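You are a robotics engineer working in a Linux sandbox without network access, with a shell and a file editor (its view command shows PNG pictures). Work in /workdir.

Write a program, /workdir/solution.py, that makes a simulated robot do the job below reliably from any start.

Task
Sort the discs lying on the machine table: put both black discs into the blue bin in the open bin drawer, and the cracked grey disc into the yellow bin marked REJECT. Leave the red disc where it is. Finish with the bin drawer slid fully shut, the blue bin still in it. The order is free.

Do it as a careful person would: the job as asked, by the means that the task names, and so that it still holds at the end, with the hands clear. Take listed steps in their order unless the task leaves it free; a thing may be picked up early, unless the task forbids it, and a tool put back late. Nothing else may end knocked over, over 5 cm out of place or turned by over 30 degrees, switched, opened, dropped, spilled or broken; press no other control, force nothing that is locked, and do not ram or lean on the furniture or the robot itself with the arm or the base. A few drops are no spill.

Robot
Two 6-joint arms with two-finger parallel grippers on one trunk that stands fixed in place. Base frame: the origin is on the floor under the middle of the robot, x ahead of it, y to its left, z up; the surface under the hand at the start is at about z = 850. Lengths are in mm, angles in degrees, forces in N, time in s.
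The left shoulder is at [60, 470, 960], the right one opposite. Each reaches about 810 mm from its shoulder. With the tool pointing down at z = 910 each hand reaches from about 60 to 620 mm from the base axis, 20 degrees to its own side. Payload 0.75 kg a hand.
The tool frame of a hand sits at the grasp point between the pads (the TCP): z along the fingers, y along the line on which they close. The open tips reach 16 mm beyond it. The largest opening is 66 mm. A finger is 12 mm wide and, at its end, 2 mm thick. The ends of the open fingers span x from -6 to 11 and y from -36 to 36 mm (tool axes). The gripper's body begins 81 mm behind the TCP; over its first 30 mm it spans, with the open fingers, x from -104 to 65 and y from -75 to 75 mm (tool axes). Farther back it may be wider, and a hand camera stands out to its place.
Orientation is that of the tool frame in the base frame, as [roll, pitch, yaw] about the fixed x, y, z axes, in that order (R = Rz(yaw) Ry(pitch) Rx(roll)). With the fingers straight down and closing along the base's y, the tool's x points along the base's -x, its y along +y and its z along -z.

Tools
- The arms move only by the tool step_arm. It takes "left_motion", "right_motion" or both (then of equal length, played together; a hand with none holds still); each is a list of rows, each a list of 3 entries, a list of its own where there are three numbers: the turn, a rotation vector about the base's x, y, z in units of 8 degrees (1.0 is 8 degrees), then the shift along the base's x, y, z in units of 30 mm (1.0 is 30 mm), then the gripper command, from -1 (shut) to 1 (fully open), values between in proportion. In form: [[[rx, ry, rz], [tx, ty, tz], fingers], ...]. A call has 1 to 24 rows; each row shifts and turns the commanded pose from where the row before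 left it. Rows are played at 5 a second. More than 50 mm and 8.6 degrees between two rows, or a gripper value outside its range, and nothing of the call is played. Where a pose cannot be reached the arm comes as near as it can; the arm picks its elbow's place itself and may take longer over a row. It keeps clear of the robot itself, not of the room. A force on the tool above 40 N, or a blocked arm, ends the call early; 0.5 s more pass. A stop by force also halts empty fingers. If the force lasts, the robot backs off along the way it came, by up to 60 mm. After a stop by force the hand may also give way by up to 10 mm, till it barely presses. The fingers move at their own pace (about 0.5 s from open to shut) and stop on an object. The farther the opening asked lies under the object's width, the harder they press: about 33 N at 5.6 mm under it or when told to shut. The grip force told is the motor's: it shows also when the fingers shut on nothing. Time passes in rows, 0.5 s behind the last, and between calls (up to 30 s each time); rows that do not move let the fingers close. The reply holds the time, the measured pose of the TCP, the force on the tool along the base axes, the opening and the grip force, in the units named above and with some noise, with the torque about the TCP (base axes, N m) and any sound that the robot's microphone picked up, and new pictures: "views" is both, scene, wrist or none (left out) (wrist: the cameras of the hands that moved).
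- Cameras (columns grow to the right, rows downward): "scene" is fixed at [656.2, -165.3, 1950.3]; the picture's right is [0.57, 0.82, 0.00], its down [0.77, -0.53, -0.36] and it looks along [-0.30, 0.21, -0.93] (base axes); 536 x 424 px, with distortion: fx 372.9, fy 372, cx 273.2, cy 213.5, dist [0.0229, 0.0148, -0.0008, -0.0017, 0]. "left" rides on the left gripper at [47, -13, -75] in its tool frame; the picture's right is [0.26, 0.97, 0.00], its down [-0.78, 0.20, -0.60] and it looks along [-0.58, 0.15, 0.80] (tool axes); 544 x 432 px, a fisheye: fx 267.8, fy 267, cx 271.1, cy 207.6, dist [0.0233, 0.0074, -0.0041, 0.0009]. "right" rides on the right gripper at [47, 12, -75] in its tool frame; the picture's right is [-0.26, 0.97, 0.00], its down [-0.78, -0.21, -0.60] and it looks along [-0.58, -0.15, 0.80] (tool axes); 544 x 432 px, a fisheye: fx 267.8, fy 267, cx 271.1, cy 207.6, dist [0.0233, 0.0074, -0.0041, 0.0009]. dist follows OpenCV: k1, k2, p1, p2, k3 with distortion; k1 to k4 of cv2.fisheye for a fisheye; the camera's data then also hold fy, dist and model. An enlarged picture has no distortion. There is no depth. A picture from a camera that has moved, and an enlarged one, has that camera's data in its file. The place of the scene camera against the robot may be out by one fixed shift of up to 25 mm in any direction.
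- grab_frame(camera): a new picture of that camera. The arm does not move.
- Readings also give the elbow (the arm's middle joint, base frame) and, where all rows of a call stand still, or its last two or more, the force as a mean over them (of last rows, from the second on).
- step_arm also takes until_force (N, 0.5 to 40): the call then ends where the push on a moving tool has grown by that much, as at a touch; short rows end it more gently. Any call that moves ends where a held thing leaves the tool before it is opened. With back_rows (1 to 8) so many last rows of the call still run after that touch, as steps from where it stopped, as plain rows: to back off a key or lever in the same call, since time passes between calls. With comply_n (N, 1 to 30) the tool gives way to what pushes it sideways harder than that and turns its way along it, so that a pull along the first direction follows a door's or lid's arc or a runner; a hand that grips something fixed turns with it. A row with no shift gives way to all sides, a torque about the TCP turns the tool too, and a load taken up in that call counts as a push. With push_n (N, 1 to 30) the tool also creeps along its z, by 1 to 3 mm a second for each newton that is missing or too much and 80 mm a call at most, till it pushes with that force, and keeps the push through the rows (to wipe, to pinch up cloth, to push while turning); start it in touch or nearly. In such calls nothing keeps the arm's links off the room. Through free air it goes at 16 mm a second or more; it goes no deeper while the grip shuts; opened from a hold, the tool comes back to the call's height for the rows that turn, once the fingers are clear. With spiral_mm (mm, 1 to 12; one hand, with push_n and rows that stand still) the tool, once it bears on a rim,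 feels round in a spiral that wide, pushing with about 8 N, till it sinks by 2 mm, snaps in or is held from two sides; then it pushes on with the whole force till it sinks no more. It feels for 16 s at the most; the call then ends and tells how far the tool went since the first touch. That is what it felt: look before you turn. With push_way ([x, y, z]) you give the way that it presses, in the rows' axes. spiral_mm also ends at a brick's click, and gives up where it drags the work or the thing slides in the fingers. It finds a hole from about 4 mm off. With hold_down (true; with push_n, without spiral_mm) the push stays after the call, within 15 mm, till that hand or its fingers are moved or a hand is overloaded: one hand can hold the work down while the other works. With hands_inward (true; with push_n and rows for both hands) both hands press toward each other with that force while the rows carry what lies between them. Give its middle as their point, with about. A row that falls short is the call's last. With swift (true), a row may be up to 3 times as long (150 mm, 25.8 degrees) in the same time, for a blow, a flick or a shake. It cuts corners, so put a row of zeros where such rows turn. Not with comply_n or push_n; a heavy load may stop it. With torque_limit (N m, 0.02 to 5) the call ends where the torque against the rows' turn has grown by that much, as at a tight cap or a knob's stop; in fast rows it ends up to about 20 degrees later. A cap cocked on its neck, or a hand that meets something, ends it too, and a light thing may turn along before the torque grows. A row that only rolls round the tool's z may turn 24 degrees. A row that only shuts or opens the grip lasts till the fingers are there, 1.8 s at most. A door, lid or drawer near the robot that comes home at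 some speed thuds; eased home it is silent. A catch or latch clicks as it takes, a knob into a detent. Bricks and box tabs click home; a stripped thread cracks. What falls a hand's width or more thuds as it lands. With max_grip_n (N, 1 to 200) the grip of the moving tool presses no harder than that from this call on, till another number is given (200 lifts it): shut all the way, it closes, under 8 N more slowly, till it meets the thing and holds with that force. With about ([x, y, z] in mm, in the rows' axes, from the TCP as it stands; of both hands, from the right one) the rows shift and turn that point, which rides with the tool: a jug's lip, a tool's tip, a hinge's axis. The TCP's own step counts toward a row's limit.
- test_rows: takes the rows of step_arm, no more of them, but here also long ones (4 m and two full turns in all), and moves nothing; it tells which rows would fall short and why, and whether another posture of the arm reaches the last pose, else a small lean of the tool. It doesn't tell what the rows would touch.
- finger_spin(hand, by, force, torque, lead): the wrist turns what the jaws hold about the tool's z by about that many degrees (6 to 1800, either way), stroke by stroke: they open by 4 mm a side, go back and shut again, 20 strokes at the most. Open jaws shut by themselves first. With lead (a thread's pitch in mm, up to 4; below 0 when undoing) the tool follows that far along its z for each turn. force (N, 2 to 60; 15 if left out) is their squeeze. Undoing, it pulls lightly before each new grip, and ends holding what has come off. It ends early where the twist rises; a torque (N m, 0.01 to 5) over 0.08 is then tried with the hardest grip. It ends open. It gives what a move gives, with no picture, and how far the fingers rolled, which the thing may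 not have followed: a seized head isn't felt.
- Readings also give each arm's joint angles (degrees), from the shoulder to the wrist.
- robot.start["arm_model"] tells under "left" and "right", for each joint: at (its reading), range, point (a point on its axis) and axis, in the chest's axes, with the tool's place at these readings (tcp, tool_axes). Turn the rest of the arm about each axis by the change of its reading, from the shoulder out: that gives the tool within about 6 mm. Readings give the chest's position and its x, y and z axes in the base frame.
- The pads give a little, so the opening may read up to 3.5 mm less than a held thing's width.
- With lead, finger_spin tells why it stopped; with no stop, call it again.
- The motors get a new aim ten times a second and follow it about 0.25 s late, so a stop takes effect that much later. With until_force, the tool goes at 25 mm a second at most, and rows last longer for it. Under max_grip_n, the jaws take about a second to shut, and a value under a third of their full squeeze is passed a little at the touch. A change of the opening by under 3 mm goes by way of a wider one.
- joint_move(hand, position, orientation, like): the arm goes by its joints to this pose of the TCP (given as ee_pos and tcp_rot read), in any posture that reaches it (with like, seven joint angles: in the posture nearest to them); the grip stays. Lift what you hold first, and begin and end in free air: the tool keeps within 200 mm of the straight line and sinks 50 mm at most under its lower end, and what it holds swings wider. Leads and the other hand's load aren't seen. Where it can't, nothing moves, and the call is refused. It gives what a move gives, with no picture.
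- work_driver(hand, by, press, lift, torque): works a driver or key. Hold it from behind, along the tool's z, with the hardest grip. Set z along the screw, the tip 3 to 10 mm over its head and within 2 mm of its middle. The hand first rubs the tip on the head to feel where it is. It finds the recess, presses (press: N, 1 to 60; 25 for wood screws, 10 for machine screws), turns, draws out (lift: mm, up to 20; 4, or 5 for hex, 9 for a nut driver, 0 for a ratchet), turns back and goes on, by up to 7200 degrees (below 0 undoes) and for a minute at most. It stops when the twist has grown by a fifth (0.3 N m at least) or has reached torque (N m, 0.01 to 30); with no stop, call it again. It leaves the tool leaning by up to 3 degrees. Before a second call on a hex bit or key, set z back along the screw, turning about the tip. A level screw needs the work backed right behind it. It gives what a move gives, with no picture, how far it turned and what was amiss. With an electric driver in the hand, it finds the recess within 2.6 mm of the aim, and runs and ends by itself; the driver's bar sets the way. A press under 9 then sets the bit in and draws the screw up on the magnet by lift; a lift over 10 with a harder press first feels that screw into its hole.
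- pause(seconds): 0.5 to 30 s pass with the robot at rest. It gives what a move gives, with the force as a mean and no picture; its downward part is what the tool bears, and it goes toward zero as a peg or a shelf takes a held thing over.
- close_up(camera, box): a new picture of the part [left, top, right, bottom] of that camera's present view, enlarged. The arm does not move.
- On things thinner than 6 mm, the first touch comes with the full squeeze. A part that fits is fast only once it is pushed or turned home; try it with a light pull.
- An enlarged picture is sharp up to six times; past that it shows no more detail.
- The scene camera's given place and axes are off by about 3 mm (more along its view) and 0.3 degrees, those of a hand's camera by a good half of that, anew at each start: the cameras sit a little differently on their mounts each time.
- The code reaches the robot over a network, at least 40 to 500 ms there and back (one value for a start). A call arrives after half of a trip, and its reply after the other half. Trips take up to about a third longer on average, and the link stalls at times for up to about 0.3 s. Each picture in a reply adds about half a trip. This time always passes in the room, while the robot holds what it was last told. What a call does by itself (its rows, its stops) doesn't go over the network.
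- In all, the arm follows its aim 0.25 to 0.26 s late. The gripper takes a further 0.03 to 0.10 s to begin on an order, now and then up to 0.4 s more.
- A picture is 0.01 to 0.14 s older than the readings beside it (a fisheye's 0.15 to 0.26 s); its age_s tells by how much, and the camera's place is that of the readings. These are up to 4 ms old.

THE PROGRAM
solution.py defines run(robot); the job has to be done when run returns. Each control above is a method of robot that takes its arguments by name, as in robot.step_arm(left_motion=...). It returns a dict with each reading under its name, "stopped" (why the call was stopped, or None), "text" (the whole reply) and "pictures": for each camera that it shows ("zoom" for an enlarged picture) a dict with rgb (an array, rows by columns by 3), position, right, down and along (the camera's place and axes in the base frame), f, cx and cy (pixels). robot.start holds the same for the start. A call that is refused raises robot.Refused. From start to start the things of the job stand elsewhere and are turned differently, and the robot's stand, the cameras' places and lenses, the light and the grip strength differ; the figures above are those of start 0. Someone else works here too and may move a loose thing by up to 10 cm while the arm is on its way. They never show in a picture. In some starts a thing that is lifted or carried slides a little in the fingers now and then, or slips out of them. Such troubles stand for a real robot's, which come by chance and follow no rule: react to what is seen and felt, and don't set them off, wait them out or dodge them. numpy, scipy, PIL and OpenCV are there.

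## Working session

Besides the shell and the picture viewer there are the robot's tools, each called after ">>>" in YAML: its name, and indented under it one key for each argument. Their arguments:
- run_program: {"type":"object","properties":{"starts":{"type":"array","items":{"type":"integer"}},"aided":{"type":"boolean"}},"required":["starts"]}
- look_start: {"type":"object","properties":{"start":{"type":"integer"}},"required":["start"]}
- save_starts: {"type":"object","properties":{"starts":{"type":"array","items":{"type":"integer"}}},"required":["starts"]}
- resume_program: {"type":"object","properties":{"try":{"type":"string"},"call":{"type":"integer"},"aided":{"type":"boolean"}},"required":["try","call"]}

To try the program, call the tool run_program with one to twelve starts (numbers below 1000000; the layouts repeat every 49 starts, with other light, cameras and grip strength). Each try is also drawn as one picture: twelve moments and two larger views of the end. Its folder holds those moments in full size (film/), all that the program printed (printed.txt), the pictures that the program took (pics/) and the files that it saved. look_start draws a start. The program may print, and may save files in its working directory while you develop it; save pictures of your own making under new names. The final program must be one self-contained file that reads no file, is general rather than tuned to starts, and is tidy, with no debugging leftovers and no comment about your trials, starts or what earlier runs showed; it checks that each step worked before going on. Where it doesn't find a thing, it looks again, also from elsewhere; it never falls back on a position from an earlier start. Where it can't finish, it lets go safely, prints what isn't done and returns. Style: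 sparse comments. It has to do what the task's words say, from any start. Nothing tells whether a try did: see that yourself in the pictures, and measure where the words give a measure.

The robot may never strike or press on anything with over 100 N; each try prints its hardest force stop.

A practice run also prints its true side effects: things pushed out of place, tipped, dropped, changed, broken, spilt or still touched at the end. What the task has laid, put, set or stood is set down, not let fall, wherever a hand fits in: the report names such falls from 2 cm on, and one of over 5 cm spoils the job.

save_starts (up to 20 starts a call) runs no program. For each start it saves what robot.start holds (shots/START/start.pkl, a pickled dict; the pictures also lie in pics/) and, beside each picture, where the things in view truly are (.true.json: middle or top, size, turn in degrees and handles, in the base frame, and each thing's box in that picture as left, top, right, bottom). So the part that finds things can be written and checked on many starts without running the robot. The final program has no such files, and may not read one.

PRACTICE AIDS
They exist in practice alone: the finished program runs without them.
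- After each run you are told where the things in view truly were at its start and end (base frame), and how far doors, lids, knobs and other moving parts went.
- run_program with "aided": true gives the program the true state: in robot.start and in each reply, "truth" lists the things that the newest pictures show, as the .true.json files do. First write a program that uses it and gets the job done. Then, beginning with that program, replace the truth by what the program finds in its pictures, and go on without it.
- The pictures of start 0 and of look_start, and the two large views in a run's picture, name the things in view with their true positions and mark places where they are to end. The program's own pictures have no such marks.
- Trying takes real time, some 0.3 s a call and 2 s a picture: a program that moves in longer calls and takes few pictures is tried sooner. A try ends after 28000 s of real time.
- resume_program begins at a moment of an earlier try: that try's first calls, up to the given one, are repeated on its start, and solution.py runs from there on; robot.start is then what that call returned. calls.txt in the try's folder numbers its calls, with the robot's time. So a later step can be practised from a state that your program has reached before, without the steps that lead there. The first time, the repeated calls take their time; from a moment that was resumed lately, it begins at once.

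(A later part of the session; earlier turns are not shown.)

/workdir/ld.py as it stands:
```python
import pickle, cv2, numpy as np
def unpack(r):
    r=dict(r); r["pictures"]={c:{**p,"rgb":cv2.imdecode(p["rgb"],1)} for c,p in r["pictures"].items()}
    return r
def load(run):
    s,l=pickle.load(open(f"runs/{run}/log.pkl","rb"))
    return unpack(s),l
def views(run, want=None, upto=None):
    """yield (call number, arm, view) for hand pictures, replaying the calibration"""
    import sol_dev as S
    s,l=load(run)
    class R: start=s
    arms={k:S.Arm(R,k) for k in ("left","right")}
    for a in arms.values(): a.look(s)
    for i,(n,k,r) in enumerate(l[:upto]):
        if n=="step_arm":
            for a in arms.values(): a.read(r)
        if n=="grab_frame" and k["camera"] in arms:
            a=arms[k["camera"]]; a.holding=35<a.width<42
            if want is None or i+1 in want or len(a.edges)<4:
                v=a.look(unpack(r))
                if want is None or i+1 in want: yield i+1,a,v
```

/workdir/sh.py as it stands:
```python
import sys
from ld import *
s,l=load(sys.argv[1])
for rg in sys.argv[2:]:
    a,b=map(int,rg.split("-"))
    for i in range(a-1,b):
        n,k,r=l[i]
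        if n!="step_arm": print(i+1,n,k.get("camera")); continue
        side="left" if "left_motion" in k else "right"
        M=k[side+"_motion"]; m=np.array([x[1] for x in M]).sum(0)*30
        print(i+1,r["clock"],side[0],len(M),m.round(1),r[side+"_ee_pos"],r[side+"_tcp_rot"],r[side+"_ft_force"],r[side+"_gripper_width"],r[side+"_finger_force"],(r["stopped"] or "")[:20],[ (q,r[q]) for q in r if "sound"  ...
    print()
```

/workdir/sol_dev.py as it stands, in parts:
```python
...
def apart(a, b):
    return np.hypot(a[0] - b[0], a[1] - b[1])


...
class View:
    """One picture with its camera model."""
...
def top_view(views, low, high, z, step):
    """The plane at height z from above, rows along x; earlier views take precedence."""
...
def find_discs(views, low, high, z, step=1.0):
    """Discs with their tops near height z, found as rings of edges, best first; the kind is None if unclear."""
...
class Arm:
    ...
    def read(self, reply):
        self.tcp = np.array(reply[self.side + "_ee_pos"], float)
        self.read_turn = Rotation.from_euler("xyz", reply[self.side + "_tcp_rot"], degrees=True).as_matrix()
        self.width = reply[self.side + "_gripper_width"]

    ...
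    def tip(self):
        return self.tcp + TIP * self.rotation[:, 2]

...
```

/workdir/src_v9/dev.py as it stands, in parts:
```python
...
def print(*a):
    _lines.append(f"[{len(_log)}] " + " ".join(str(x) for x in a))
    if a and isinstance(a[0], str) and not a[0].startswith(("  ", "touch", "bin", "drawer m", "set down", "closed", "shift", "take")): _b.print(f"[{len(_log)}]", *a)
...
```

>>> run_program:
  starts: [9,10,13,14,15,16,18,19,20,21]

```text
start 9: the program ran to its end; ended at 352 s after 243 calls; force stops 0; side effects: none; picture: runs/012_start9/film.png
truly, at the start (base frame, mm): black disc middle [466.0, 48.0, 852.0], turned 162.0 degrees; blue bin middle [663.0, 337.0, 902.0], turned -90.0 degrees; black disc middle [335.0, 254.0, 852.0], turned 107.0 degrees; grey disc middle [377.0, 4.0, 852.0], turned 18.0 degrees; parts bin middle [404.0, -173.0, 889.0], turned 42.0 degrees; bin drawer middle [649.0, 200.0, 884.0], slid to 170.0 (shut 0.0, open 170.0); red disc middle [319.0, 400.0, 852.0], turned -90.0 degrees
truly, at the end (base frame, mm): black disc middle [832.0, 345.0, 872.0], turned 88.0 degrees; blue bin middle [834.0, 337.0, 902.0], turned -90.0 degrees; black disc middle [841.0, 339.0, 867.0], turned 38.0 degrees; grey disc middle [403.0, -179.0, 855.0], turned 35.0 degrees; parts bin middle [404.0, -173.0, 889.0], turned 42.0 degrees; bin drawer middle [819.0, 200.0, 884.0], slid to -0.0 (shut 0.0, open 170.0); red disc middle [319.0, 400.0, 852.0], turned -90.0 degrees
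truly, parts that move: bin drawer slides from 0 (shut) to 170 (open) mm: 170 at the start, 0 to 170 on the way, -0 at the end; top machine drawer slides from 0 (shut) to 360 (open) mm: 0 at the start, 0 to 0 on the way, 0 at the end; suction pen button slides from 0 (shut) to 3 (open) mm: -0 at the start, -0 to -0 on the way, -0 at the end; upper locking lever turns from 0 (shut) to 42 (open) degrees: -0 at the start, -0 to -0 on the way, -0 at the end; lower locking lever turns from 0 (shut) to 36 (open) degrees: 0 at the start, 0 to 0 on the way, 0 at the end
[243] Done: the discs are sorted and the drawer is shut.

start 10: the program ran to its end; ended at 551 s after 326 calls; force stops 0; side effects: none; picture: runs/012_start10/film.png
truly, at the start (base frame, mm): black disc middle [441.0, 176.0, 852.0], turned -165.0 degrees; blue bin middle [663.0, 337.0, 902.0], turned -90.0 degrees; black disc middle [458.0, 335.0, 852.0], turned 52.0 degrees; grey disc middle [259.0, -54.0, 852.0], turned 56.0 degrees; parts bin middle [425.0, -130.0, 889.0], turned 110.0 degrees; bin drawer middle [649.0, 200.0, 884.0], slid to 170.0 (shut 0.0, open 170.0); red disc middle [362.0, 466.0, 852.0], turned -90.0 degrees
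truly, at the end (base frame, mm): black disc middle [832.0, 340.0, 872.0], turned 113.0 degrees; blue bin middle [829.0, 337.0, 902.0], turned -90.0 degrees; black disc middle [825.0, 341.0, 867.0], turned -38.0 degrees; grey disc middle [427.0, -135.0, 855.0], turned 129.0 degrees; parts bin middle [425.0, -130.0, 889.0], turned 110.0 degrees; bin drawer middle [819.0, 200.0, 884.0], slid to -0.0 (shut 0.0, open 170.0); red disc middle [362.0, 466.0, 852.0], turned -90.0 degrees
truly, parts that move: bin drawer slides from 0 (shut) to 170 (open) mm: 170 at the start, 0 to 170 on the way, -0 at the end; top machine drawer slides from 0 (shut) to 360 (open) mm: 0 at the start, 0 to 0 on the way, 0 at the end; suction pen button slides from 0 (shut) to 3 (open) mm: -0 at the start, -0 to -0 on the way, -0 at the end; second cupboard door turns from 0 (shut) to 110 (open) degrees: 0 at the start, 0 to 0 on the way, 0 at the end; upper locking lever turns from 0 (shut) to 42 (open) degrees: -0 at the start, -0 to -0 on the way, -0 at the end; lower locking lever turns from 0 (shut) to 36 (open) degrees: 0 at the start, 0 to 0 on the way, 0 at the end
[148] SHORT row 5 (row 5: the arm is stretched; short by 9.0 mm and 1.0 degrees)
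[148] Looking again: the left arm was stopped on its way
[326] Not done: 1 black disc(s) not in the blue bin

start 13: the program ran to its end; ended at 405 s after 236 calls; force stops 1, the hardest at 40 N; side effects: none; picture: runs/012_start13/film.png
truly, at the start (base frame, mm): black disc middle [314.0, -12.0, 852.0], turned -117.0 degrees; blue bin middle [664.0, 337.0, 902.0], turned -90.0 degrees; black disc middle [470.0, 157.0, 852.0], turned 39.0 degrees; grey disc middle [359.0, -121.0, 852.0], turned 133.0 degrees; parts bin middle [483.0, -70.0, 889.0], turned -95.0 degrees; bin drawer middle [649.0, 200.0, 884.0], slid to 170.0 (shut 0.0, open 170.0); red disc middle [312.0, 400.0, 852.0], turned -90.0 degrees
truly, at the end (base frame, mm): black disc middle [841.0, 338.0, 867.0], turned -174.0 degrees; blue bin middle [834.0, 337.0, 902.0], turned -90.0 degrees; black disc middle [837.0, 336.0, 872.0], turned 120.0 degrees; grey disc middle [481.0, -70.0, 855.0], turned -160.0 degrees; parts bin middle [483.0, -70.0, 889.0], turned -95.0 degrees; bin drawer middle [819.0, 200.0, 884.0], slid to -0.0 (shut 0.0, open 170.0); red disc middle [312.0, 400.0, 852.0], turned -90.0 degrees
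truly, parts that move: bin drawer slides from 0 (shut) to 170 (open) mm: 170 at the start, 0 to 170 on the way, -0 at the end; top machine drawer slides from 0 (shut) to 360 (open) mm: 0 at the start, 0 to 0 on the way, 0 at the end; suction pen button slides from 0 (shut) to 3 (open) mm: -0 at the start, -0 to -0 on the way, -0 at the end; upper locking lever turns from 0 (shut) to 42 (open) degrees: -0 at the start, -0 to -0 on the way, -0 at the end; lower locking lever turns from 0 (shut) to 36 (open) degrees: 0 at the start, 0 to 0 on the way, 0 at the end
[226] STOP stopped in row 1 (left hand): the force on the tool passed its limit at 40 N (the readings are from after the stop); the commanded pose is now the mea
[236] Done: the discs are sorted and the drawer is shut.

start 14: the program ran to its end; ended at 410 s after 231 calls; force stops 2, the hardest at 44 N; side effects: none; picture: runs/012_start14/film.png
truly, at the start (base frame, mm): black disc middle [349.0, 103.0, 852.0], turned -6.0 degrees; blue bin middle [664.0, 337.0, 902.0], turned -90.0 degrees; black disc middle [261.0, 324.0, 852.0], turned 83.0 degrees; grey disc middle [459.0, 66.0, 852.0], turned -90.0 degrees; parts bin middle [444.0, -229.0, 889.0], turned 21.0 degrees; bin drawer middle [649.0, 200.0, 884.0], slid to 170.0 (shut 0.0, open 170.0); red disc middle [362.0, 502.0, 852.0], turned -90.0 degrees
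truly, at the end (base frame, mm): black disc middle [833.0, 342.0, 872.0], turned -80.0 degrees; blue bin middle [829.0, 337.0, 902.0], turned -90.0 degrees; black disc middle [839.0, 342.0, 867.0], turned 13.0 degrees; grey disc middle [435.0, -231.0, 855.0], turned -108.0 degrees; parts bin middle [445.0, -229.0, 889.0], turned 20.0 degrees; bin drawer middle [819.0, 200.0, 884.0], slid to -0.0 (shut 0.0, open 170.0); red disc middle [362.0, 502.0, 852.0], turned -90.0 degrees
truly, parts that move: bin drawer slides from 0 (shut) to 170 (open) mm: 170 at the start, 0 to 170 on the way, -0 at the end; suction pen button slides from 0 (shut) to 3 (open) mm: -0 at the start, -0 to -0 on the way, -0 at the end; top machine drawer slides from 0 (shut) to 360 (open) mm: 0 at the start, 0 to 0 on the way, 0 at the end; upper locking lever turns from 0 (shut) to 42 (open) degrees: -0 at the start, -0 to -0 on the way, -0 at the end; lower locking lever turns from 0 (shut) to 36 (open) degrees: 0 at the start, 0 to 0 on the way, 0 at the end; first cupboard door turns from 0 (shut) to 110 (open) degrees: 0 at the start, 0 to 0 on the way, 0 at the end
[52] STOP stopped in row 1 (left hand): the force on the tool passed its limit at 44 N (the readings are from after the stop); the commanded pose is now the mea
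[221] STOP stopped in row 1 (left hand): the force on the tool passed its limit at 40 N (the readings are from after the stop); the commanded pose is now the mea
[231] Done: the discs are sorted and the drawer is shut.

start 15: the program ran to its end; ended at 380 s after 241 calls; force stops 1, the hardest at 40 N; side effects: none; picture: runs/012_start15/film.png
truly, at the start (base frame, mm): black disc middle [436.0, 154.0, 852.0], turned 98.0 degrees; blue bin middle [714.0, 337.0, 902.0], turned -90.0 degrees; black disc middle [447.0, 218.0, 852.0], turned 152.0 degrees; grey disc middle [303.0, 38.0, 852.0], turned -163.0 degrees; parts bin middle [415.0, -195.0, 889.0], turned 92.0 degrees; bin drawer middle [699.0, 200.0, 884.0], slid to 170.0 (shut 0.0, open 170.0); red disc middle [338.0, 400.0, 852.0], turned -90.0 degrees
truly, at the end (base frame, mm): black disc middle [902.0, 344.0, 867.0], turned 72.0 degrees; blue bin middle [878.0, 338.0, 902.0], turned -90.0 degrees; black disc middle [894.0, 340.0, 872.0], turned 87.0 degrees; grey disc middle [418.0, -198.0, 855.0], turned -107.0 degrees; parts bin middle [415.0, -195.0, 889.0], turned 92.0 degrees; bin drawer middle [869.0, 200.0, 884.0], slid to -0.0 (shut 0.0, open 170.0); red disc middle [338.0, 400.0, 852.0], turned -90.0 degrees
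truly, parts that move: bin drawer slides from 0 (shut) to 170 (open) mm: 170 at the start, 0 to 170 on the way, -0 at the end; top machine drawer slides from 0 (shut) to 360 (open) mm: 0 at the start, 0 to 0 on the way, 0 at the end; suction pen button slides from 0 (shut) to 3 (open) mm: -0 at the start, -0 to -0 on the way, -0 at the end; second cupboard door turns from 0 (shut) to 110 (open) degrees: 0 at the start, 0 to 0 on the way, 0 at the end; upper locking lever turns from 0 (shut) to 42 (open) degrees: -0 at the start, -0 to -0 on the way, -0 at the end; lower locking lever turns from 0 (shut) to 36 (open) degrees: 0 at the start, 0 to 0 on the way, 0 at the end
[231] STOP stopped in row 1 (left hand): the force on the tool passed its limit at 40 N (the readings are from after the stop); the commanded pose is now the mea
[241] Done: the discs are sorted and the drawer is shut.

start 16: the program ran to its end; ended at 371 s after 250 calls; force stops 2, the hardest at 40 N; side effects: none; picture: runs/012_start16/film.png
truly, at the start (base frame, mm): black disc middle [414.0, -94.0, 852.0], turned 62.0 degrees; blue bin middle [663.0, 337.0, 902.0], turned -90.0 degrees; black disc middle [330.0, -100.0, 852.0], turned -24.0 degrees; grey disc middle [291.0, -343.0, 852.0], turned 159.0 degrees; parts bin middle [456.0, -293.0, 889.0], turned -171.0 degrees; bin drawer middle [649.0, 200.0, 884.0], slid to 170.0 (shut 0.0, open 170.0); red disc middle [362.0, 226.0, 852.0], turned -90.0 degrees
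truly, at the end (base frame, mm): black disc middle [832.0, 349.0, 872.0], turned 1.0 degrees; blue bin middle [834.0, 337.0, 902.0], turned -90.0 degrees; black disc middle [841.0, 341.0, 867.0], turned -77.0 degrees; grey disc middle [451.0, -290.0, 855.0], turned 153.0 degrees; parts bin middle [456.0, -293.0, 889.0], turned -171.0 degrees; bin drawer middle [819.0, 200.0, 884.0], slid to -0.0 (shut 0.0, open 170.0)
truly, parts that move: bin drawer slides from 0 (shut) to 170 (open) mm: 170 at the start, 0 to 170 on the way, -0 at the end; suction pen button slides from 0 (shut) to 3 (open) mm: -0 at the start, -0 to -0 on the way, -0 at the end; top machine drawer slides from 0 (shut) to 360 (open) mm: 0 at the start, 0 to 0 on the way, 0 at the end; lower machine drawer slides from 0 (shut) to 360 (open) mm: 0 at the start, 0 to 0 on the way, 0 at the end; upper locking lever turns from 0 (shut) to 42 (open) degrees: -0 at the start, -0 to -0 on the way, -0 at the end; lower locking lever turns from 0 (shut) to 36 (open) degrees: 0 at the start, 0 to 0 on the way, 0 at the end
[59] STOP stopped in row 1 (right hand): the force on the tool passed its limit at 40 N (the readings are from after the stop); the commanded pose is now the me
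[240] STOP stopped in row 1 (left hand): the force on the tool passed its limit at 40 N (the readings are from after the stop); the commanded pose is now the mea
[250] Done: the discs are sorted and the drawer is shut.

start 18: the program ran to its end; ended at 385 s after 242 calls; force stops 1, the hardest at 40 N; side effects: none; picture: runs/012_start18/film.png
truly, at the start (base frame, mm): black disc middle [391.0, -169.0, 852.0], turned -96.0 degrees; blue bin middle [664.0, 337.0, 902.0], turned -90.0 degrees; black disc middle [389.0, -17.0, 852.0], turned 142.0 degrees; grey disc middle [335.0, -249.0, 852.0], turned -142.0 degrees; parts bin middle [437.0, -453.0, 889.0], turned -166.0 degrees; bin drawer middle [649.0, 200.0, 884.0], slid to 170.0 (shut 0.0, open 170.0); red disc middle [362.0, 201.0, 852.0], turned -90.0 degrees
truly, at the end (base frame, mm): black disc middle [836.0, 343.0, 872.0], turned -119.0 degrees; blue bin middle [834.0, 337.0, 902.0], turned -90.0 degrees; black disc middle [845.0, 338.0, 867.0], turned 79.0 degrees; grey disc middle [437.0, -457.0, 855.0], turned -152.0 degrees; parts bin middle [437.0, -453.0, 889.0], turned -166.0 degrees; bin drawer middle [819.0, 200.0, 884.0], slid to -0.0 (shut 0.0, open 170.0)
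truly, parts that move: bin drawer slides from 0 (shut) to 170 (open) mm: 170 at the start, 0 to 170 on the way, -0 at the end; top machine drawer slides from 0 (shut) to 360 (open) mm: 0 at the start, 0 to 0 on the way, 0 at the end; suction pen button slides from 0 (shut) to 3 (open) mm: -0 at the start, -0 to -0 on the way, -0 at the end; upper locking lever turns from 0 (shut) to 42 (open) degrees: -0 at the start, -0 to -0 on the way, -0 at the end; lower locking lever turns from 0 (shut) to 36 (open) degrees: 0 at the start, 0 to 0 on the way, 0 at the end
[232] STOP stopped in row 1 (left hand): the force on the tool passed its limit at 40 N (the readings are from after the stop); the commanded pose is now the mea
[242] Done: the discs are sorted and the drawer is shut.

start 19: the program ran to its end; ended at 375 s after 238 calls; force stops 0; side effects: none; picture: runs/012_start19/film.png
truly, at the start (base frame, mm): black disc middle [471.0, 114.0, 852.0], turned 169.0 degrees; blue bin middle [664.0, 337.0, 902.0], turned -90.0 degrees; black disc middle [413.0, 199.0, 852.0], turned -37.0 degrees; grey disc middle [387.0, 20.0, 852.0], turned 80.0 degrees; parts bin middle [411.0, -260.0, 889.0], turned -162.0 degrees; bin drawer middle [649.0, 200.0, 884.0], slid to 170.0 (shut 0.0, open 170.0); red disc middle [423.0, 400.0, 852.0], turned -90.0 degrees
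truly, at the end (base frame, mm): black disc middle [833.0, 344.0, 872.0], turned 64.0 degrees; blue bin middle [828.0, 337.0, 902.0], turned -90.0 degrees; black disc middle [832.0, 338.0, 867.0], turned -103.0 degrees; grey disc middle [402.0, -260.0, 855.0], turned 68.0 degrees; parts bin middle [411.0, -264.0, 889.0], turned -162.0 degrees; bin drawer middle [819.0, 200.0, 884.0], slid to -0.0 (shut 0.0, open 170.0)
truly, parts that move: bin drawer slides from 0 (shut) to 170 (open) mm: 170 at the start, 0 to 170 on the way, -0 at the end; top machine drawer slides from 0 (shut) to 360 (open) mm: 0 at the start, 0 to 0 on the way, 0 at the end; suction pen button slides from 0 (shut) to 3 (open) mm: -0 at the start, -0 to -0 on the way, -0 at the end; upper locking lever turns from 0 (shut) to 42 (open) degrees: -0 at the start, -0 to -0 on the way, -0 at the end; lower locking lever turns from 0 (shut) to 36 (open) degrees: 0 at the start, 0 to 0 on the way, 0 at the end
[238] Done: the discs are sorted and the drawer is shut.

start 20: the program ran to its end; ended at 376 s after 252 calls; force stops 0; side effects: none; picture: runs/012_start20/film.png
truly, at the start (base frame, mm): black disc middle [345.0, -4.0, 852.0], turned -121.0 degrees; blue bin middle [663.0, 337.0, 902.0], turned -90.0 degrees; black disc middle [281.0, 73.0, 852.0], turned -58.0 degrees; grey disc middle [464.0, -272.0, 852.0], turned 85.0 degrees; parts bin middle [346.0, -393.0, 889.0], turned 94.0 degrees; bin drawer middle [649.0, 200.0, 884.0], slid to 170.0 (shut 0.0, open 170.0); red disc middle [362.0, 244.0, 852.0], turned -90.0 degrees
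truly, at the end (base frame, mm): black disc middle [836.0, 336.0, 872.0], turned 176.0 degrees; blue bin middle [833.0, 337.0, 902.0], turned -90.0 degrees; black disc middle [839.0, 340.0, 867.0], turned -117.0 degrees; grey disc middle [344.0, -396.0, 855.0], turned 167.0 degrees; parts bin middle [346.0, -393.0, 889.0], turned 94.0 degrees; bin drawer middle [819.0, 200.0, 884.0], slid to -0.0 (shut 0.0, open 170.0)
truly, parts that move: bin drawer slides from 0 (shut) to 170 (open) mm: 170 at the start, 0 to 170 on the way, -0 at the end; suction pen button slides from 0 (shut) to 3 (open) mm: -0 at the start, -0 to -0 on the way, -0 at the end; top machine drawer slides from 0 (shut) to 360 (open) mm: 0 at the start, 0 to 0 on the way, 0 at the end; upper locking lever turns from 0 (shut) to 42 (open) degrees: -0 at the start, -0 to -0 on the way, -0 at the end; lower locking lever turns from 0 (shut) to 36 (open) degrees: 0 at the start, 0 to 0 on the way, 0 at the end; second cupboard door turns from 0 (shut) to 110 (open) degrees: 0 at the start, 0 to 0 on the way, 0 at the end
[252] Done: the discs are sorted and the drawer is shut.

start 21: the program ran to its end; ended at 705 s after 410 calls; force stops 0; side effects: none; picture: runs/012_start21/film.png
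truly, at the start (base frame, mm): black disc middle [491.0, -46.0, 852.0], turned -29.0 degrees; blue bin middle [663.0, 337.0, 902.0], turned -90.0 degrees; black disc middle [443.0, 196.0, 852.0], turned 79.0 degrees; grey disc middle [408.0, -109.0, 852.0], turned 40.0 degrees; parts bin middle [451.0, -229.0, 889.0], turned -2.0 degrees; bin drawer middle [649.0, 200.0, 884.0], slid to 170.0 (shut 0.0, open 170.0); red disc middle [415.0, 400.0, 852.0], turned -90.0 degrees
truly, at the end (base frame, mm): black disc middle [838.0, 348.0, 872.0], turned -78.0 degrees; blue bin middle [834.0, 337.0, 902.0], turned -90.0 degrees; black disc middle [842.0, 337.0, 867.0], turned -6.0 degrees; grey disc middle [408.0, -109.0, 852.0], turned 40.0 degrees; parts bin middle [451.0, -229.0, 889.0], turned -2.0 degrees; bin drawer middle [819.0, 200.0, 884.0], slid to -0.0 (shut 0.0, open 170.0)
truly, parts that move: bin drawer slides from 0 (shut) to 170 (open) mm: 170 at the start, 0 to 170 on the way, -0 at the end; top machine drawer slides from 0 (shut) to 360 (open) mm: 0 at the start, 0 to 0 on the way, 0 at the end; suction pen button slides from 0 (shut) to 3 (open) mm: -0 at the start, -0 to -0 on the way, -0 at the end; upper locking lever turns from 0 (shut) to 42 (open) degrees: -0 at the start, -0 to -0 on the way, -0 at the end; lower locking lever turns from 0 (shut) to 36 (open) degrees: 0 at the start, 0 to 0 on the way, 0 at the end
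[102] Looking again: the black disc is not seen where it was
[205] Looking again: the black disc is not seen where it was
[231] Looking again: the black disc is not seen where it was
[258] Looking again: the black disc is not seen where it was
[285] Looking again: the black disc is not seen where it was
[410] Not done: 1 black disc(s) not in the blue bin; 1 grey disc(s) not in the yellow bin
```

```bash
cd /workdir && grep -E "survey|take|spot|Look|choices" runs/012_start21/dev.txt | sed 's/{.*}//' | cut -c1-220; grep -E "^\[1[3-5][0-9]\]" runs/012_start10/dev.txt | cut -c1-200; python3 sh.py 012_start10 143-151 | cut -c1-170; ls runs/012_start21/pics | head -40 | tr '\n' ' '
```

```text
[20]   survey [499. 213. 886.]  [black([490. -32. 855.] 0.92), black([443. 208. 855.] 0.91), red([415. 411. 855.] 0.91), black([408. -94. 855.] 0.78)]
[26]   survey [495. 200. 886.]  [red([411. 397. 855.] 0.92), black([439. 195. 855.] 0.92), black([486. -45. 855.] 0.91), black([ 404. -108.  855.] 0.85)]
[26]   choices [(11, 'left', 'black', array([439., 195.]), array([ 0.,  0., -1.]), 64.0, True), (32, 'left', 'black', array([486., -45.]), array([ 0.41, -0.29, -0.87]), 52.0, True), (69, 'right', 'black', array([486., -4
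[26] take left black [439. 195.] direct
[43]   spot [black([443. 195. 853.] 0.67)]
[47]   spot [black([444. 195. 854.] 0.67)]
[57]   spot [black([444. 195. 856.] 0.65)]
[85]   survey [495. 200. 886.]  [red([411. 397. 855.] 0.92), black([486. -45. 855.] 0.91), black([ 404. -108.  855.] 0.85)]
[85]   choices [(32, 'left', 'black', array([486., -45.]), array([ 0.41, -0.29, -0.87]), 52.0, True), (28, 'left', 'black', array([ 404., -108.]), array([ 0.36, -0.35, -0.87]), 64.0, True), (69, 'right', 'black', array([
[85] take left black [ 404. -108.] direct
[102]   spot [black([ 412. -108.  852.] 0.32)]
[102] Looking again: the black disc is not seen where it was
[112]   survey [495. 200. 886.]  [red([411. 397. 855.] 0.92), black([486. -45. 855.] 0.91), black([ 404. -108.  855.] 0.85)]
[112]   choices [(32, 'left', 'black', array([486., -45.]), array([ 0.41, -0.29, -0.87]), 52.0, True), (39, 'left', 'black', array([ 404., -108.]), array([ 0.14, -0.48, -0.87]), 64.0, True), (69, 'right', 'black', array(
[112] take left black [486. -45.] direct
[129]   spot [black([496. -45. 851.] 0.76)]
[133]   spot [black([496. -44. 853.] 0.83)]
[144]   spot [black([496. -42. 854.] 0.69)]
[149]   spot [black([495. -43. 853.] 0.85)]
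[160]   spot [black([495. -43. 854.] 0.72)]
[188]   survey [495. 200. 886.]  [red([411. 397. 855.] 0.92), black([ 404. -108.  855.] 0.84)]
[188]   choices [(39, 'left', 'black', array([ 404., -108.]), array([ 0.14, -0.48, -0.87]), 64.0, True), (77, 'right', 'black', array([ 404., -108.]), array([ 0.,  0., -1.]), 64.0, False)]
[188] take left black [ 404. -108.] direct
[205]   spot [black([ 414. -117.  846.] 0.33)]
[205] Looking again: the black disc is not seen where it was
[215]   survey [495. 200. 886.]  [red([411. 397. 855.] 0.92), black([ 404. -108.  855.] 0.84)]
[215]   choices [(60, 'left', 'black', array([ 404., -108.]), array([ 0.36, -0.35, -0.87]), 64.0, True), (87, 'right', 'black', array([ 404., -108.]), array([ 0.,  0., -1.]), 64.0, False)]
[215] take left black [ 404. -108.] direct
[231]   spot [black([ 412. -107.  853.] 0.33)]
[231] Looking again: the black disc is not seen where it was
[241]   survey [495. 200. 886.]  [red([411. 397. 855.] 0.92), black([ 404. -108.  855.] 0.84)]
[241]   choices [(71, 'left', 'black', array([ 404., -108.]), array([ 0.14, -0.48, -0.87]), 64.0, True), (97, 'right', 'black', array([ 404., -108.]), array([ 0.,  0., -1.]), 64.0, False)]
[241] take left black [ 404. -108.] direct
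[258]   spot [black([ 415. -117.  846.] 0.31)]
[258] Looking again: the black disc is not seen where it was
[268]   survey [495. 200. 886.]  [red([411. 397. 855.] 0.92), black([ 404. -108.  855.] 0.85)]
[268]   choices [(92, 'left', 'black', array([ 404., -108.]), array([ 0.36, -0.35, -0.87]), 64.0, True), (107, 'right', 'black', array([ 404., -108.]), array([ 0.,  0., -1.]), 64.0, False)]
[268] take left black [ 404. -108.] direct
[285]   spot [black([ 411. -107.  854.] 0.33)]
[285] Looking again: the black disc is not seen where it was
[295]   survey [495. 200. 886.]  [red([411. 397. 855.] 0.92), black([ 404. -108.  855.] 0.84)]
[329]   choices []
[335]   survey [495. 200. 886.]  [red([411. 397. 855.] 0.92), black([ 404. -108.  855.] 0.85)]
[369]   choices []
[375]   survey [495. 200. 886.]  [red([411. 397. 855.] 0.92), black([ 404. -108.  855.] 0.84)]
[410]   survey [664. 200. 886.]  [red([411. 397. 855.] 0.92), black([ 404. -108.  855.] 0.84)]
[131]   spot [black([461. 339. 855.] 0.70)]
[131] touch miss [-0.1 -0.1  0.6] tilt [ 0.1 -0.2  0.4] foot [460.9 339.4 850.4] lag [ 1.4  0.6 -9.5]
[132] closed 38.8
[133]   moved blue 0.0
[133]   moved yellow 0.0
[133]   route 15 [461.59 338.98 850.  ] [490.92 339.75 874.  ]
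[135]   carry [461.42 339.01 871.4 ] [ 7.8  -1.53 14.41]
[137]   moved blue 0.0
[137]   moved yellow 0.0
[137]   carry [475.32 337.88 877.37] [ 3.83 -0.49 11.05]
[139]   moved blue 0.0
[139]   moved yellow 0.0
[139]   carry [481.31 340.42 874.82] [ 3.52 -1.51 10.2 ]
[141]   moved blue 0.0
[141]   moved yellow 0.0
[141]   carry [490.07 338.4  874.2 ] [ 4.19 -0.18  9.95]
[142]   stepped True [ -3.02   2.17 -33.87] 44.12115534857139 [-0.22 -0.6   0.19] [ 1.4   0.36 -1.97]
[143]   lower 20 [ 0.   0.1 -0.5] [-0.1  0.1 -0. ] [ 1.5  0.3 -2.5]
[144]   lower 9 [ 0.6 -1.3  1.3] [-0.   0.2 -0. ] [ 2.5 -0.1 -0.9]
[145]   lower 0 [-0.5  1.  -2.4] [ 0.2 -0.1  0.4] [ 2.1  0.2 -3.5]
[148] SHORT row 5 (row 5: the arm is stretched; short by 9.0 mm and 1.0 degrees)
[148] Looking again: the left arm was stopped on its way
[156]   survey [502. 205. 886.] {'blue': Bin([660.2 343.7 862. ] 0.2 m0.98), 'yellow': Bin([ 427.3 -126.3  850. ] -159.9 m0.97)} [red([363. 471. 855.] 0.94), black([443. 180. 855.] 0.92)]
[156]   choices [(10, 'left', 'black', array([443., 180.]), array([ 0.,  0., -1.]), 64.0, True)]
[156] take left black [443. 180.] direct
143 233.7 l 3 [  1.5   2.1 -14.1] [659.4, 340.1, 902.2] [167.6, 0.7, 89.4] [7.5, -1.1, 5.5] 38.8 30.7  []
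144 234.9 l 3 [  2.9  -0.6 -11.1] [661.3, 339.9, 889.5] [167.7, 0.6, 89.4] [7.2, -1.4, 6.7] 38.8 31.2  []
145 236.0 l 2 [ 3.2 -1.  -7.1] [664.9, 338.6, 885.0] [167.9, 0.8, 88.9] [-30.4, 6.4, 0.5] 38.8 30.7  []
146 237.3 l 2 [0. 0. 0.] [665.3, 338.4, 884.8] [167.8, 0.9, 88.9] [-5.1, 1.3, 5.0] 44.7 0.1  []
147 239.4 l 7 [-15.1   2.9  49.2] [646.7, 341.6, 901.5] [172.0, 0.7, 89.1] [-2.6, -1.1, -8.2] 44.9 0.0  []
148 241.1 l 5 [-27.2   6.6  85. ] [626.8, 346.5, 996.5] [173.7, 0.9, 89.3] [2.8, -1.9, -1.3] 44.9 0.1  []
149 246.6 l 24 [-374.5  350.1   94. ] [255.1, 702.2, 1099.4] [177.6, -2.5, -142.2] [9.7, 9.8, 6.1] 44.9 0.0  []
150 248.2 l 4 [-67.3 -10.   15.7] [187.4, 692.0, 1116.0] [176.8, -3.5, -120.7] [6.1, 8.9, 7.1] 44.9 0.1  []
151 grab_frame scene

000_left.json 000_left.png 000_right.json 000_right.png 000_scene.json 000_scene.png 003_left.json 003_left.png 007_left.json 007_left.png 012_right.json 012_right.png 016_right.json 016_right.png 019_scene.json 019_scene.png 020_zoom.json 020_zoom.png 021_zoom.json 021_zoom.png 022_zoom.json 022_zoom.png 023_zoom.json 023_zoom.png 024_zoom.json 024_zoom.png 025_scene.json 025_scene.png 026_zoom.json 026_zoom.png 027_zoom.json 027_zoom.png 028_zoom.json 028_zoom.png 029_zoom.json 029_zoom.png 030_zoom.json 030_zoom.png 035_left.json 035_left.png 
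```

View /workdir/runs/012_start21/film.png

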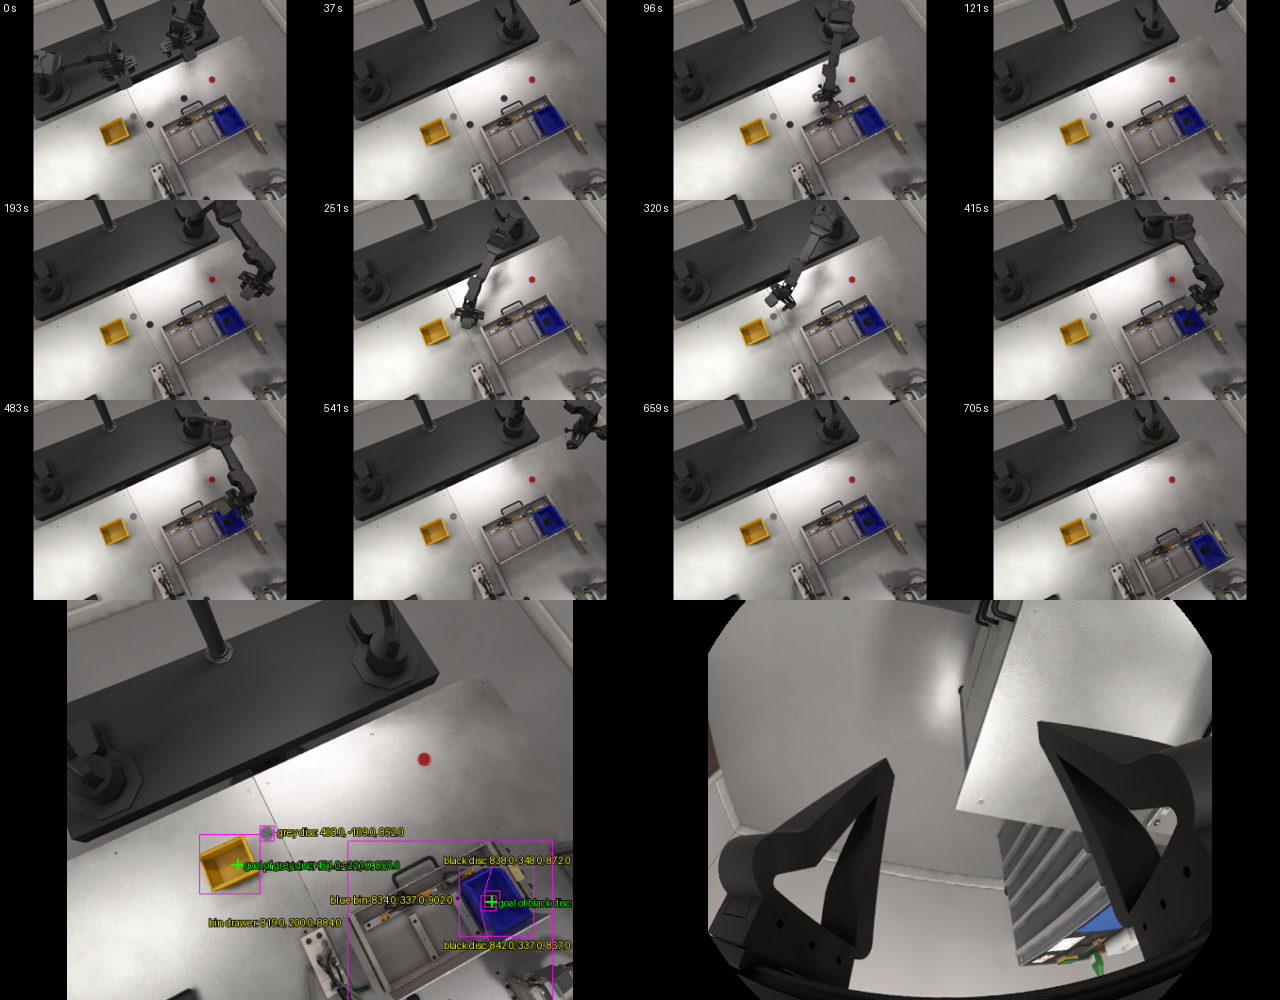

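```bash
cd /workdir && cat > t13.py <<'EOF'
# crops and colour figures of the discs in the first survey of each run, and in the start pictures
from ld import *
import sol_dev as S, json, glob, re, pickle
def truth(i):
    T=json.load(open(f'shots/{i}/pics/000_scene.true.json'))['things']
    return [(t['name'].split()[0],np.array([*t['centre'][:2],855.])) for t in T if t['name'].endswith('disc') and t['centre'][0]<650]
runs={}
for r in sorted(glob.glob("runs/0*_start*")):
    if r[5:8] in("008","009","011","012"): runs[int(r.split("start")[1])]=r[5:]
out=[]
for i in range(35):
    if i in runs:
        s,l=load(runs[i]); k=[j for j,(n,a,r) in enumerate(l) if n=="close_up"][0]
        views=[S.View(unpack(l[j][2])["pictures"]["zoom"]) for j in range(k,k+3)]
    else:
        views=[S.View(pickle.load(open(f'shots/{i}/start.pkl','rb'))['pictures']['scene'])]
    for kind,p in truth(i):
        ds=S.find_discs(views,p-70,p+70,855.)
        ds=[d for d in ds if S.apart(d.top,p)<42]
        if not ds: print(i,kind,"unseen",i in runs); continue
        d=ds[0]
        im,known,_=S.top_view(views,d.top-35,d.top+35,855.,1.0)
        out.append((i,kind,d.kind,d.score,im,known,i in runs))
pickle.dump(out,open("crops.pkl","wb"))
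EOF
python3 t13.py; cat > t14.py <<'EOF'
import pickle,numpy as np,cv2
out=pickle.load(open("crops.pkl","rb"))
r=np.hypot(*np.mgrid[-35:35,-35:35])
rows={}
for i,kind,got,sc,im,known,z in out:
    if kind=="red": continue
    im=im[:70,:70]
    ins,rim,ar=im[r<13],im[(r>=16)&(r<18.5)],im[(r>=24)&(r<30)]
    rows.setdefault(i,[]).append(f"{kind[0]}{'' if got==kind else '!'+str(got)} in {np.median(ins.max(-1)):.0f} p80 {np.percentile(ins.max(-1),80):.0f} rim {np.percentile(rim.mean(-1),25):.0f} gr {np.percentile(ar.max(-1),70):.0f}")
for i in rows: print(i," | ".join(sorted(rows[i])))
tiles=[cv2.resize(o[4][:70,:70].astype(np.uint8),None,fx=1.3,fy=1.3) for o in sorted(out,key=lambda o:o[1]) if o[1]!="red" and o[6]]
while len(tiles)%14: tiles.append(tiles[0]*0)
cv2.imwrite("v/a.png",np.vstack([np.hstack(tiles[i:i+14]) for i in range(0,len(tiles),14)])[...,::-1])
EOF
python3 t14.py
```

```text
0 b in 41 p80 42 rim 22 gr 179 | b in 59 p80 61 rim 44 gr 236 | g in 118 p80 121 rim 159 gr 239
1 b in 38 p80 40 rim 31 gr 137 | b in 52 p80 53 rim 44 gr 208 | g in 116 p80 120 rim 121 gr 187
2 b in 40 p80 42 rim 28 gr 152 | b in 43 p80 43 rim 28 gr 170 | g in 115 p80 118 rim 128 gr 226
3 b in 43 p80 45 rim 25 gr 186 | b in 52 p80 52 rim 21 gr 226 | g in 104 p80 107 rim 129 gr 202
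4 b in 55 p80 56 rim 52 gr 230 | b in 56 p80 57 rim 71 gr 239 | g in 112 p80 115 rim 121 gr 206
5 b in 50 p80 52 rim 36 gr 210 | b in 54 p80 55 rim 34 gr 232 | g in 105 p80 108 rim 128 gr 200
6 b in 42 p80 45 rim 37 gr 148 | b in 43 p80 44 rim 36 gr 153 | g in 118 p80 120 rim 152 gr 221
7 b in 54 p80 57 rim 48 gr 165 | b in 56 p80 57 rim 43 gr 175 | g in 156 p80 160 rim 136 gr 194
8 b in 44 p80 46 rim 38 gr 163 | b in 50 p80 50 rim 35 gr 182 | g in 128 p80 131 rim 140 gr 200
9 b in 45 p80 46 rim 29 gr 168 | b in 56 p80 58 rim 37 gr 199 | g in 121 p80 124 rim 131 gr 212
10 b in 47 p80 49 rim 36 gr 180 | b in 51 p80 52 rim 37 gr 208 | g in 122 p80 126 rim 166 gr 242
11 b in 39 p80 39 rim 30 gr 132 | b in 52 p80 53 rim 49 gr 212 | g in 108 p80 111 rim 115 gr 159
12 b in 44 p80 45 rim 39 gr 165 | b in 50 p80 52 rim 50 gr 213 | g in 109 p80 114 rim 128 gr 189
13 b in 47 p80 48 rim 28 gr 198 | b in 55 p80 56 rim 40 gr 223 | g in 112 p80 115 rim 116 gr 187
14 b in 57 p80 58 rim 32 gr 238 | b in 61 p80 63 rim 39 gr 245 | g in 107 p80 111 rim 116 gr 196
15 b in 47 p80 49 rim 40 gr 173 | b in 49 p80 49 rim 38 gr 178 | g in 123 p80 127 rim 136 gr 211
16 b in 55 p80 56 rim 41 gr 190 | b in 58 p80 60 rim 45 gr 205 | g in 144 p80 148 rim 172 gr 241
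17 b in 41 p80 43 rim 30 gr 152 | b in 49 p80 50 rim 28 gr 199 | g in 115 p80 118 rim 135 gr 198
18 b in 40 p80 41 rim 29 gr 156 | b in 40 p80 41 rim 32 gr 166 | g in 97 p80 100 rim 105 gr 163
19 b in 50 p80 51 rim 20 gr 197 | b in 51 p80 53 rim 29 gr 206 | g in 128 p80 131 rim 140 gr 247
20 b in 47 p80 50 rim 38 gr 199 | b in 54 p80 56 rim 31 gr 229 | g in 108 p80 111 rim 156 gr 218
21 b in 42 p80 43 rim 20 gr 171 | b in 46 p80 47 rim 16 gr 195 | g!black in 95 p80 99 rim 102 gr 177
22 b in 38 p80 39 rim 27 gr 137 | b in 38 p80 40 rim 33 gr 140 | g in 109 p80 112 rim 117 gr 157
23 b in 47 p80 48 rim 45 gr 155 | b in 53 p80 54 rim 46 gr 175 | g in 126 p80 133 rim 139 gr 164
24 b in 40 p80 43 rim 46 gr 150 | b in 63 p80 63 rim 83 gr 252 | g in 125 p80 130 rim 132 gr 216
25 b in 38 p80 39 rim 25 gr 153 | b in 40 p80 41 rim 29 gr 162 | g in 106 p80 109 rim 108 gr 215
26 b in 43 p80 45 rim 31 gr 147 | b in 57 p80 57 rim 34 gr 222 | g in 124 p80 128 rim 127 gr 193
27 b in 41 p80 42 rim 37 gr 172 | b in 64 p80 67 rim 64 gr 255 | g in 114 p80 116 rim 120 gr 205
28 b in 60 p80 62 rim 48 gr 224 | b in 63 p80 64 rim 56 gr 236 | g in 145 p80 152 rim 132 gr 232
29 b in 61 p80 62 rim 67 gr 245 | b in 63 p80 64 rim 86 gr 250 | g in 99 p80 101 rim 102 gr 150
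30 b in 48 p80 48 rim 39 gr 189 | b in 58 p80 60 rim 63 gr 240 | g in 113 p80 115 rim 120 gr 163
31 b in 50 p80 53 rim 42 gr 187 | b in 86 p80 87 rim 95 gr 255 | g in 136 p80 147 rim 143 gr 252
32 b in 40 p80 42 rim 52 gr 155 | b in 42 p80 45 rim 55 gr 160 | g in 119 p80 128 rim 127 gr 183
33 b in 43 p80 44 rim 30 gr 166 | b in 49 p80 50 rim 33 gr 201 | g in 115 p80 118 rim 131 gr 220
34 b in 36 p80 39 rim 26 gr 157 | b in 54 p80 56 rim 33 gr 225 | g in 110 p80 113 rim 111 gr 182
```

View /workdir/v/a.png

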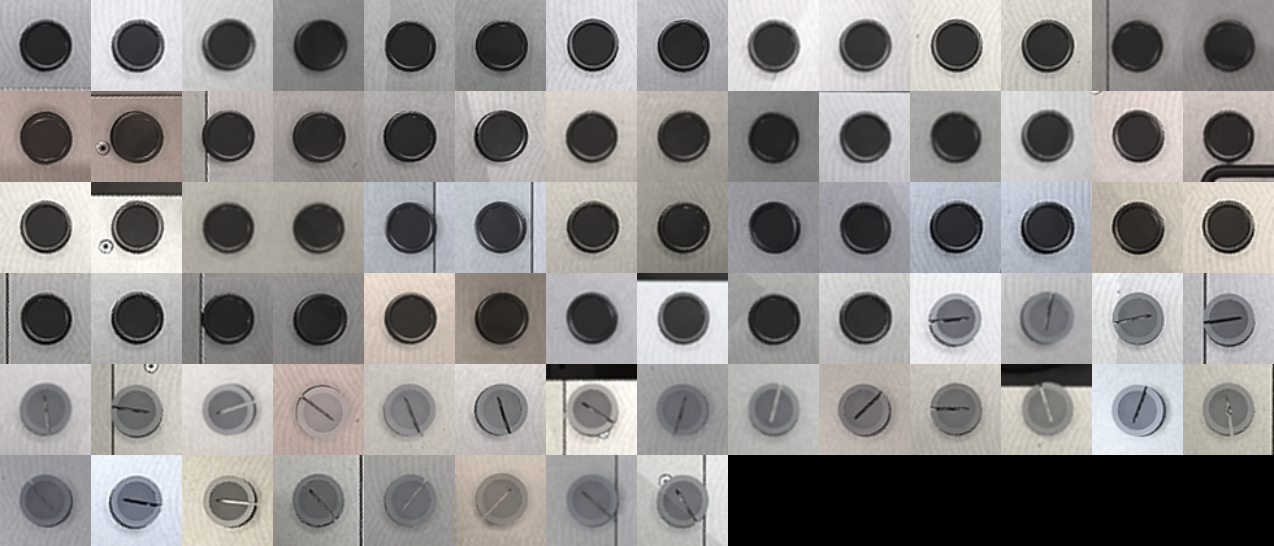

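```bash
cd /workdir && cat > t15.py <<'EOF'
from ld import *
import sol_dev as S, json, glob, re, pickle
r=np.hypot(*np.mgrid[-35:35,-35:35])
def feat(v,d):
    im,known,_=S.top_view(v,d.top-35,d.top+35,855.,1.0); im=im[:70,:70]; known=known[:70,:70]
    ins,rim,ar=im[known&(r<13)],im[known&(r>=16)&(r<18.5)],im[known&(r>=24)&(r<30)]
    if min(len(ins),len(rim),len(ar))<10: return None
    return np.median(ins,0).max()/np.percentile(ar.max(-1),70)
s,l=load("009_start1"); v=[S.View(unpack(l[j][2])["pictures"]["zoom"]) for j in (52,53,54)]
print("flipped",[(d.kind,round(feat(v,d),2)) for d in S.find_discs(v,np.array([280,180]),np.array([400,300]),855.)])
res={}
for run in sorted(glob.glob("runs/01[12]_start*")):
    i=int(run.split("start")[1]); run=run[5:]
    T=json.load(open(f'shots/{i}/pics/000_scene.true.json'))['things']
    T=[(t['name'].split()[0],np.array([*t['centre'][:2],855.])) for t in T if t['name'].endswith('disc') and t['centre'][0]<650 and 'red' not in t['name']]
    calls=[int(m) for m in re.findall(r"\[(\d+)\]   spot",open(f"runs/{run}/dev.txt").read())]
    for c,a,v in views(run,want=set(calls)|set(range(1,15))):
        for kind,p in T:
            if S.apart(p,v.position)>(280 if c<15 else 110) or (c>15 and S.apart(p,a.tip)>60): continue
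            ds=[d for d in S.find_discs([v],p-50,p+50,855.) if S.apart(d.top,p)<18]
            if ds:
                f=feat([v],ds[0]); h=a.tip[2]-850
                if f: res.setdefault(("cal" if c<15 else "high" if h>60 else "mid" if h>12 else "touch",kind),[]).append(round(float(f),2))
for k in sorted(res): print(k,sorted(res[k]))
EOF
timeout 560 python3 t15.py
```

```text
flipped [('black', np.float32(0.43))]
('cal', 'black') [0.25, 0.25, 0.27, 0.28, 0.28, 0.28, 0.28, 0.29, 0.29, 0.29, 0.29, 0.29, 0.29, 0.29, 0.29, 0.29, 0.3, 0.3, 0.3, 0.3, 0.3, 0.3, 0.31, 0.31, 0.31, 0.31, 0.31, 0.31, 0.31, 0.32, 0.32, 0.32, 0.32, 0.33, 0.34, 0.34, 0.34, 0.36]
('cal', 'grey') [0.67, 0.69, 0.71, 0.73, 0.73, 0.73, 0.75, 0.76, 0.77, 0.78, 0.82, 0.87, 0.88, 0.92, 0.93, 0.94, 0.95, 1.01]
('high', 'black') [0.23, 0.26, 0.27, 0.28, 0.28, 0.28, 0.28, 0.29, 0.29, 0.29, 0.29, 0.29, 0.29, 0.29, 0.29, 0.29, 0.29, 0.3, 0.3, 0.3, 0.3, 0.3, 0.3, 0.31]
('high', 'grey') [0.62, 0.74, 0.77, 0.79, 0.8, 0.8, 0.8, 0.8, 0.81, 0.82, 0.83, 0.83]
('mid', 'black') [0.12, 0.23, 0.23, 0.23, 0.24, 0.24, 0.24, 0.24, 0.24, 0.24, 0.25, 0.25, 0.25, 0.26, 0.26, 0.26, 0.26, 0.26, 0.27, 0.27, 0.27, 0.27, 0.28, 0.28, 0.28, 0.28, 0.29, 0.3, 0.3, 0.34]
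('mid', 'grey') [0.47, 0.48, 0.54, 0.62, 0.63, 0.65, 0.66, 0.67, 0.68, 0.69, 0.7, 0.7, 0.72, 0.74]
('touch', 'black') [0.14, 0.22, 0.22, 0.22, 0.22, 0.23, 0.23, 0.23, 0.23, 0.23, 0.24, 0.24, 0.24, 0.24, 0.24, 0.25, 0.25, 0.26, 0.26, 0.29, 0.29, 0.29, 0.31, 0.32, 0.32, 0.33, 0.35, 0.35, 0.35, 0.35]
('touch', 'grey') [0.47, 0.47, 0.48, 0.49, 0.5, 0.54, 0.55, 0.58, 0.58, 0.6, 0.63, 0.64, 0.66, 0.67]
```

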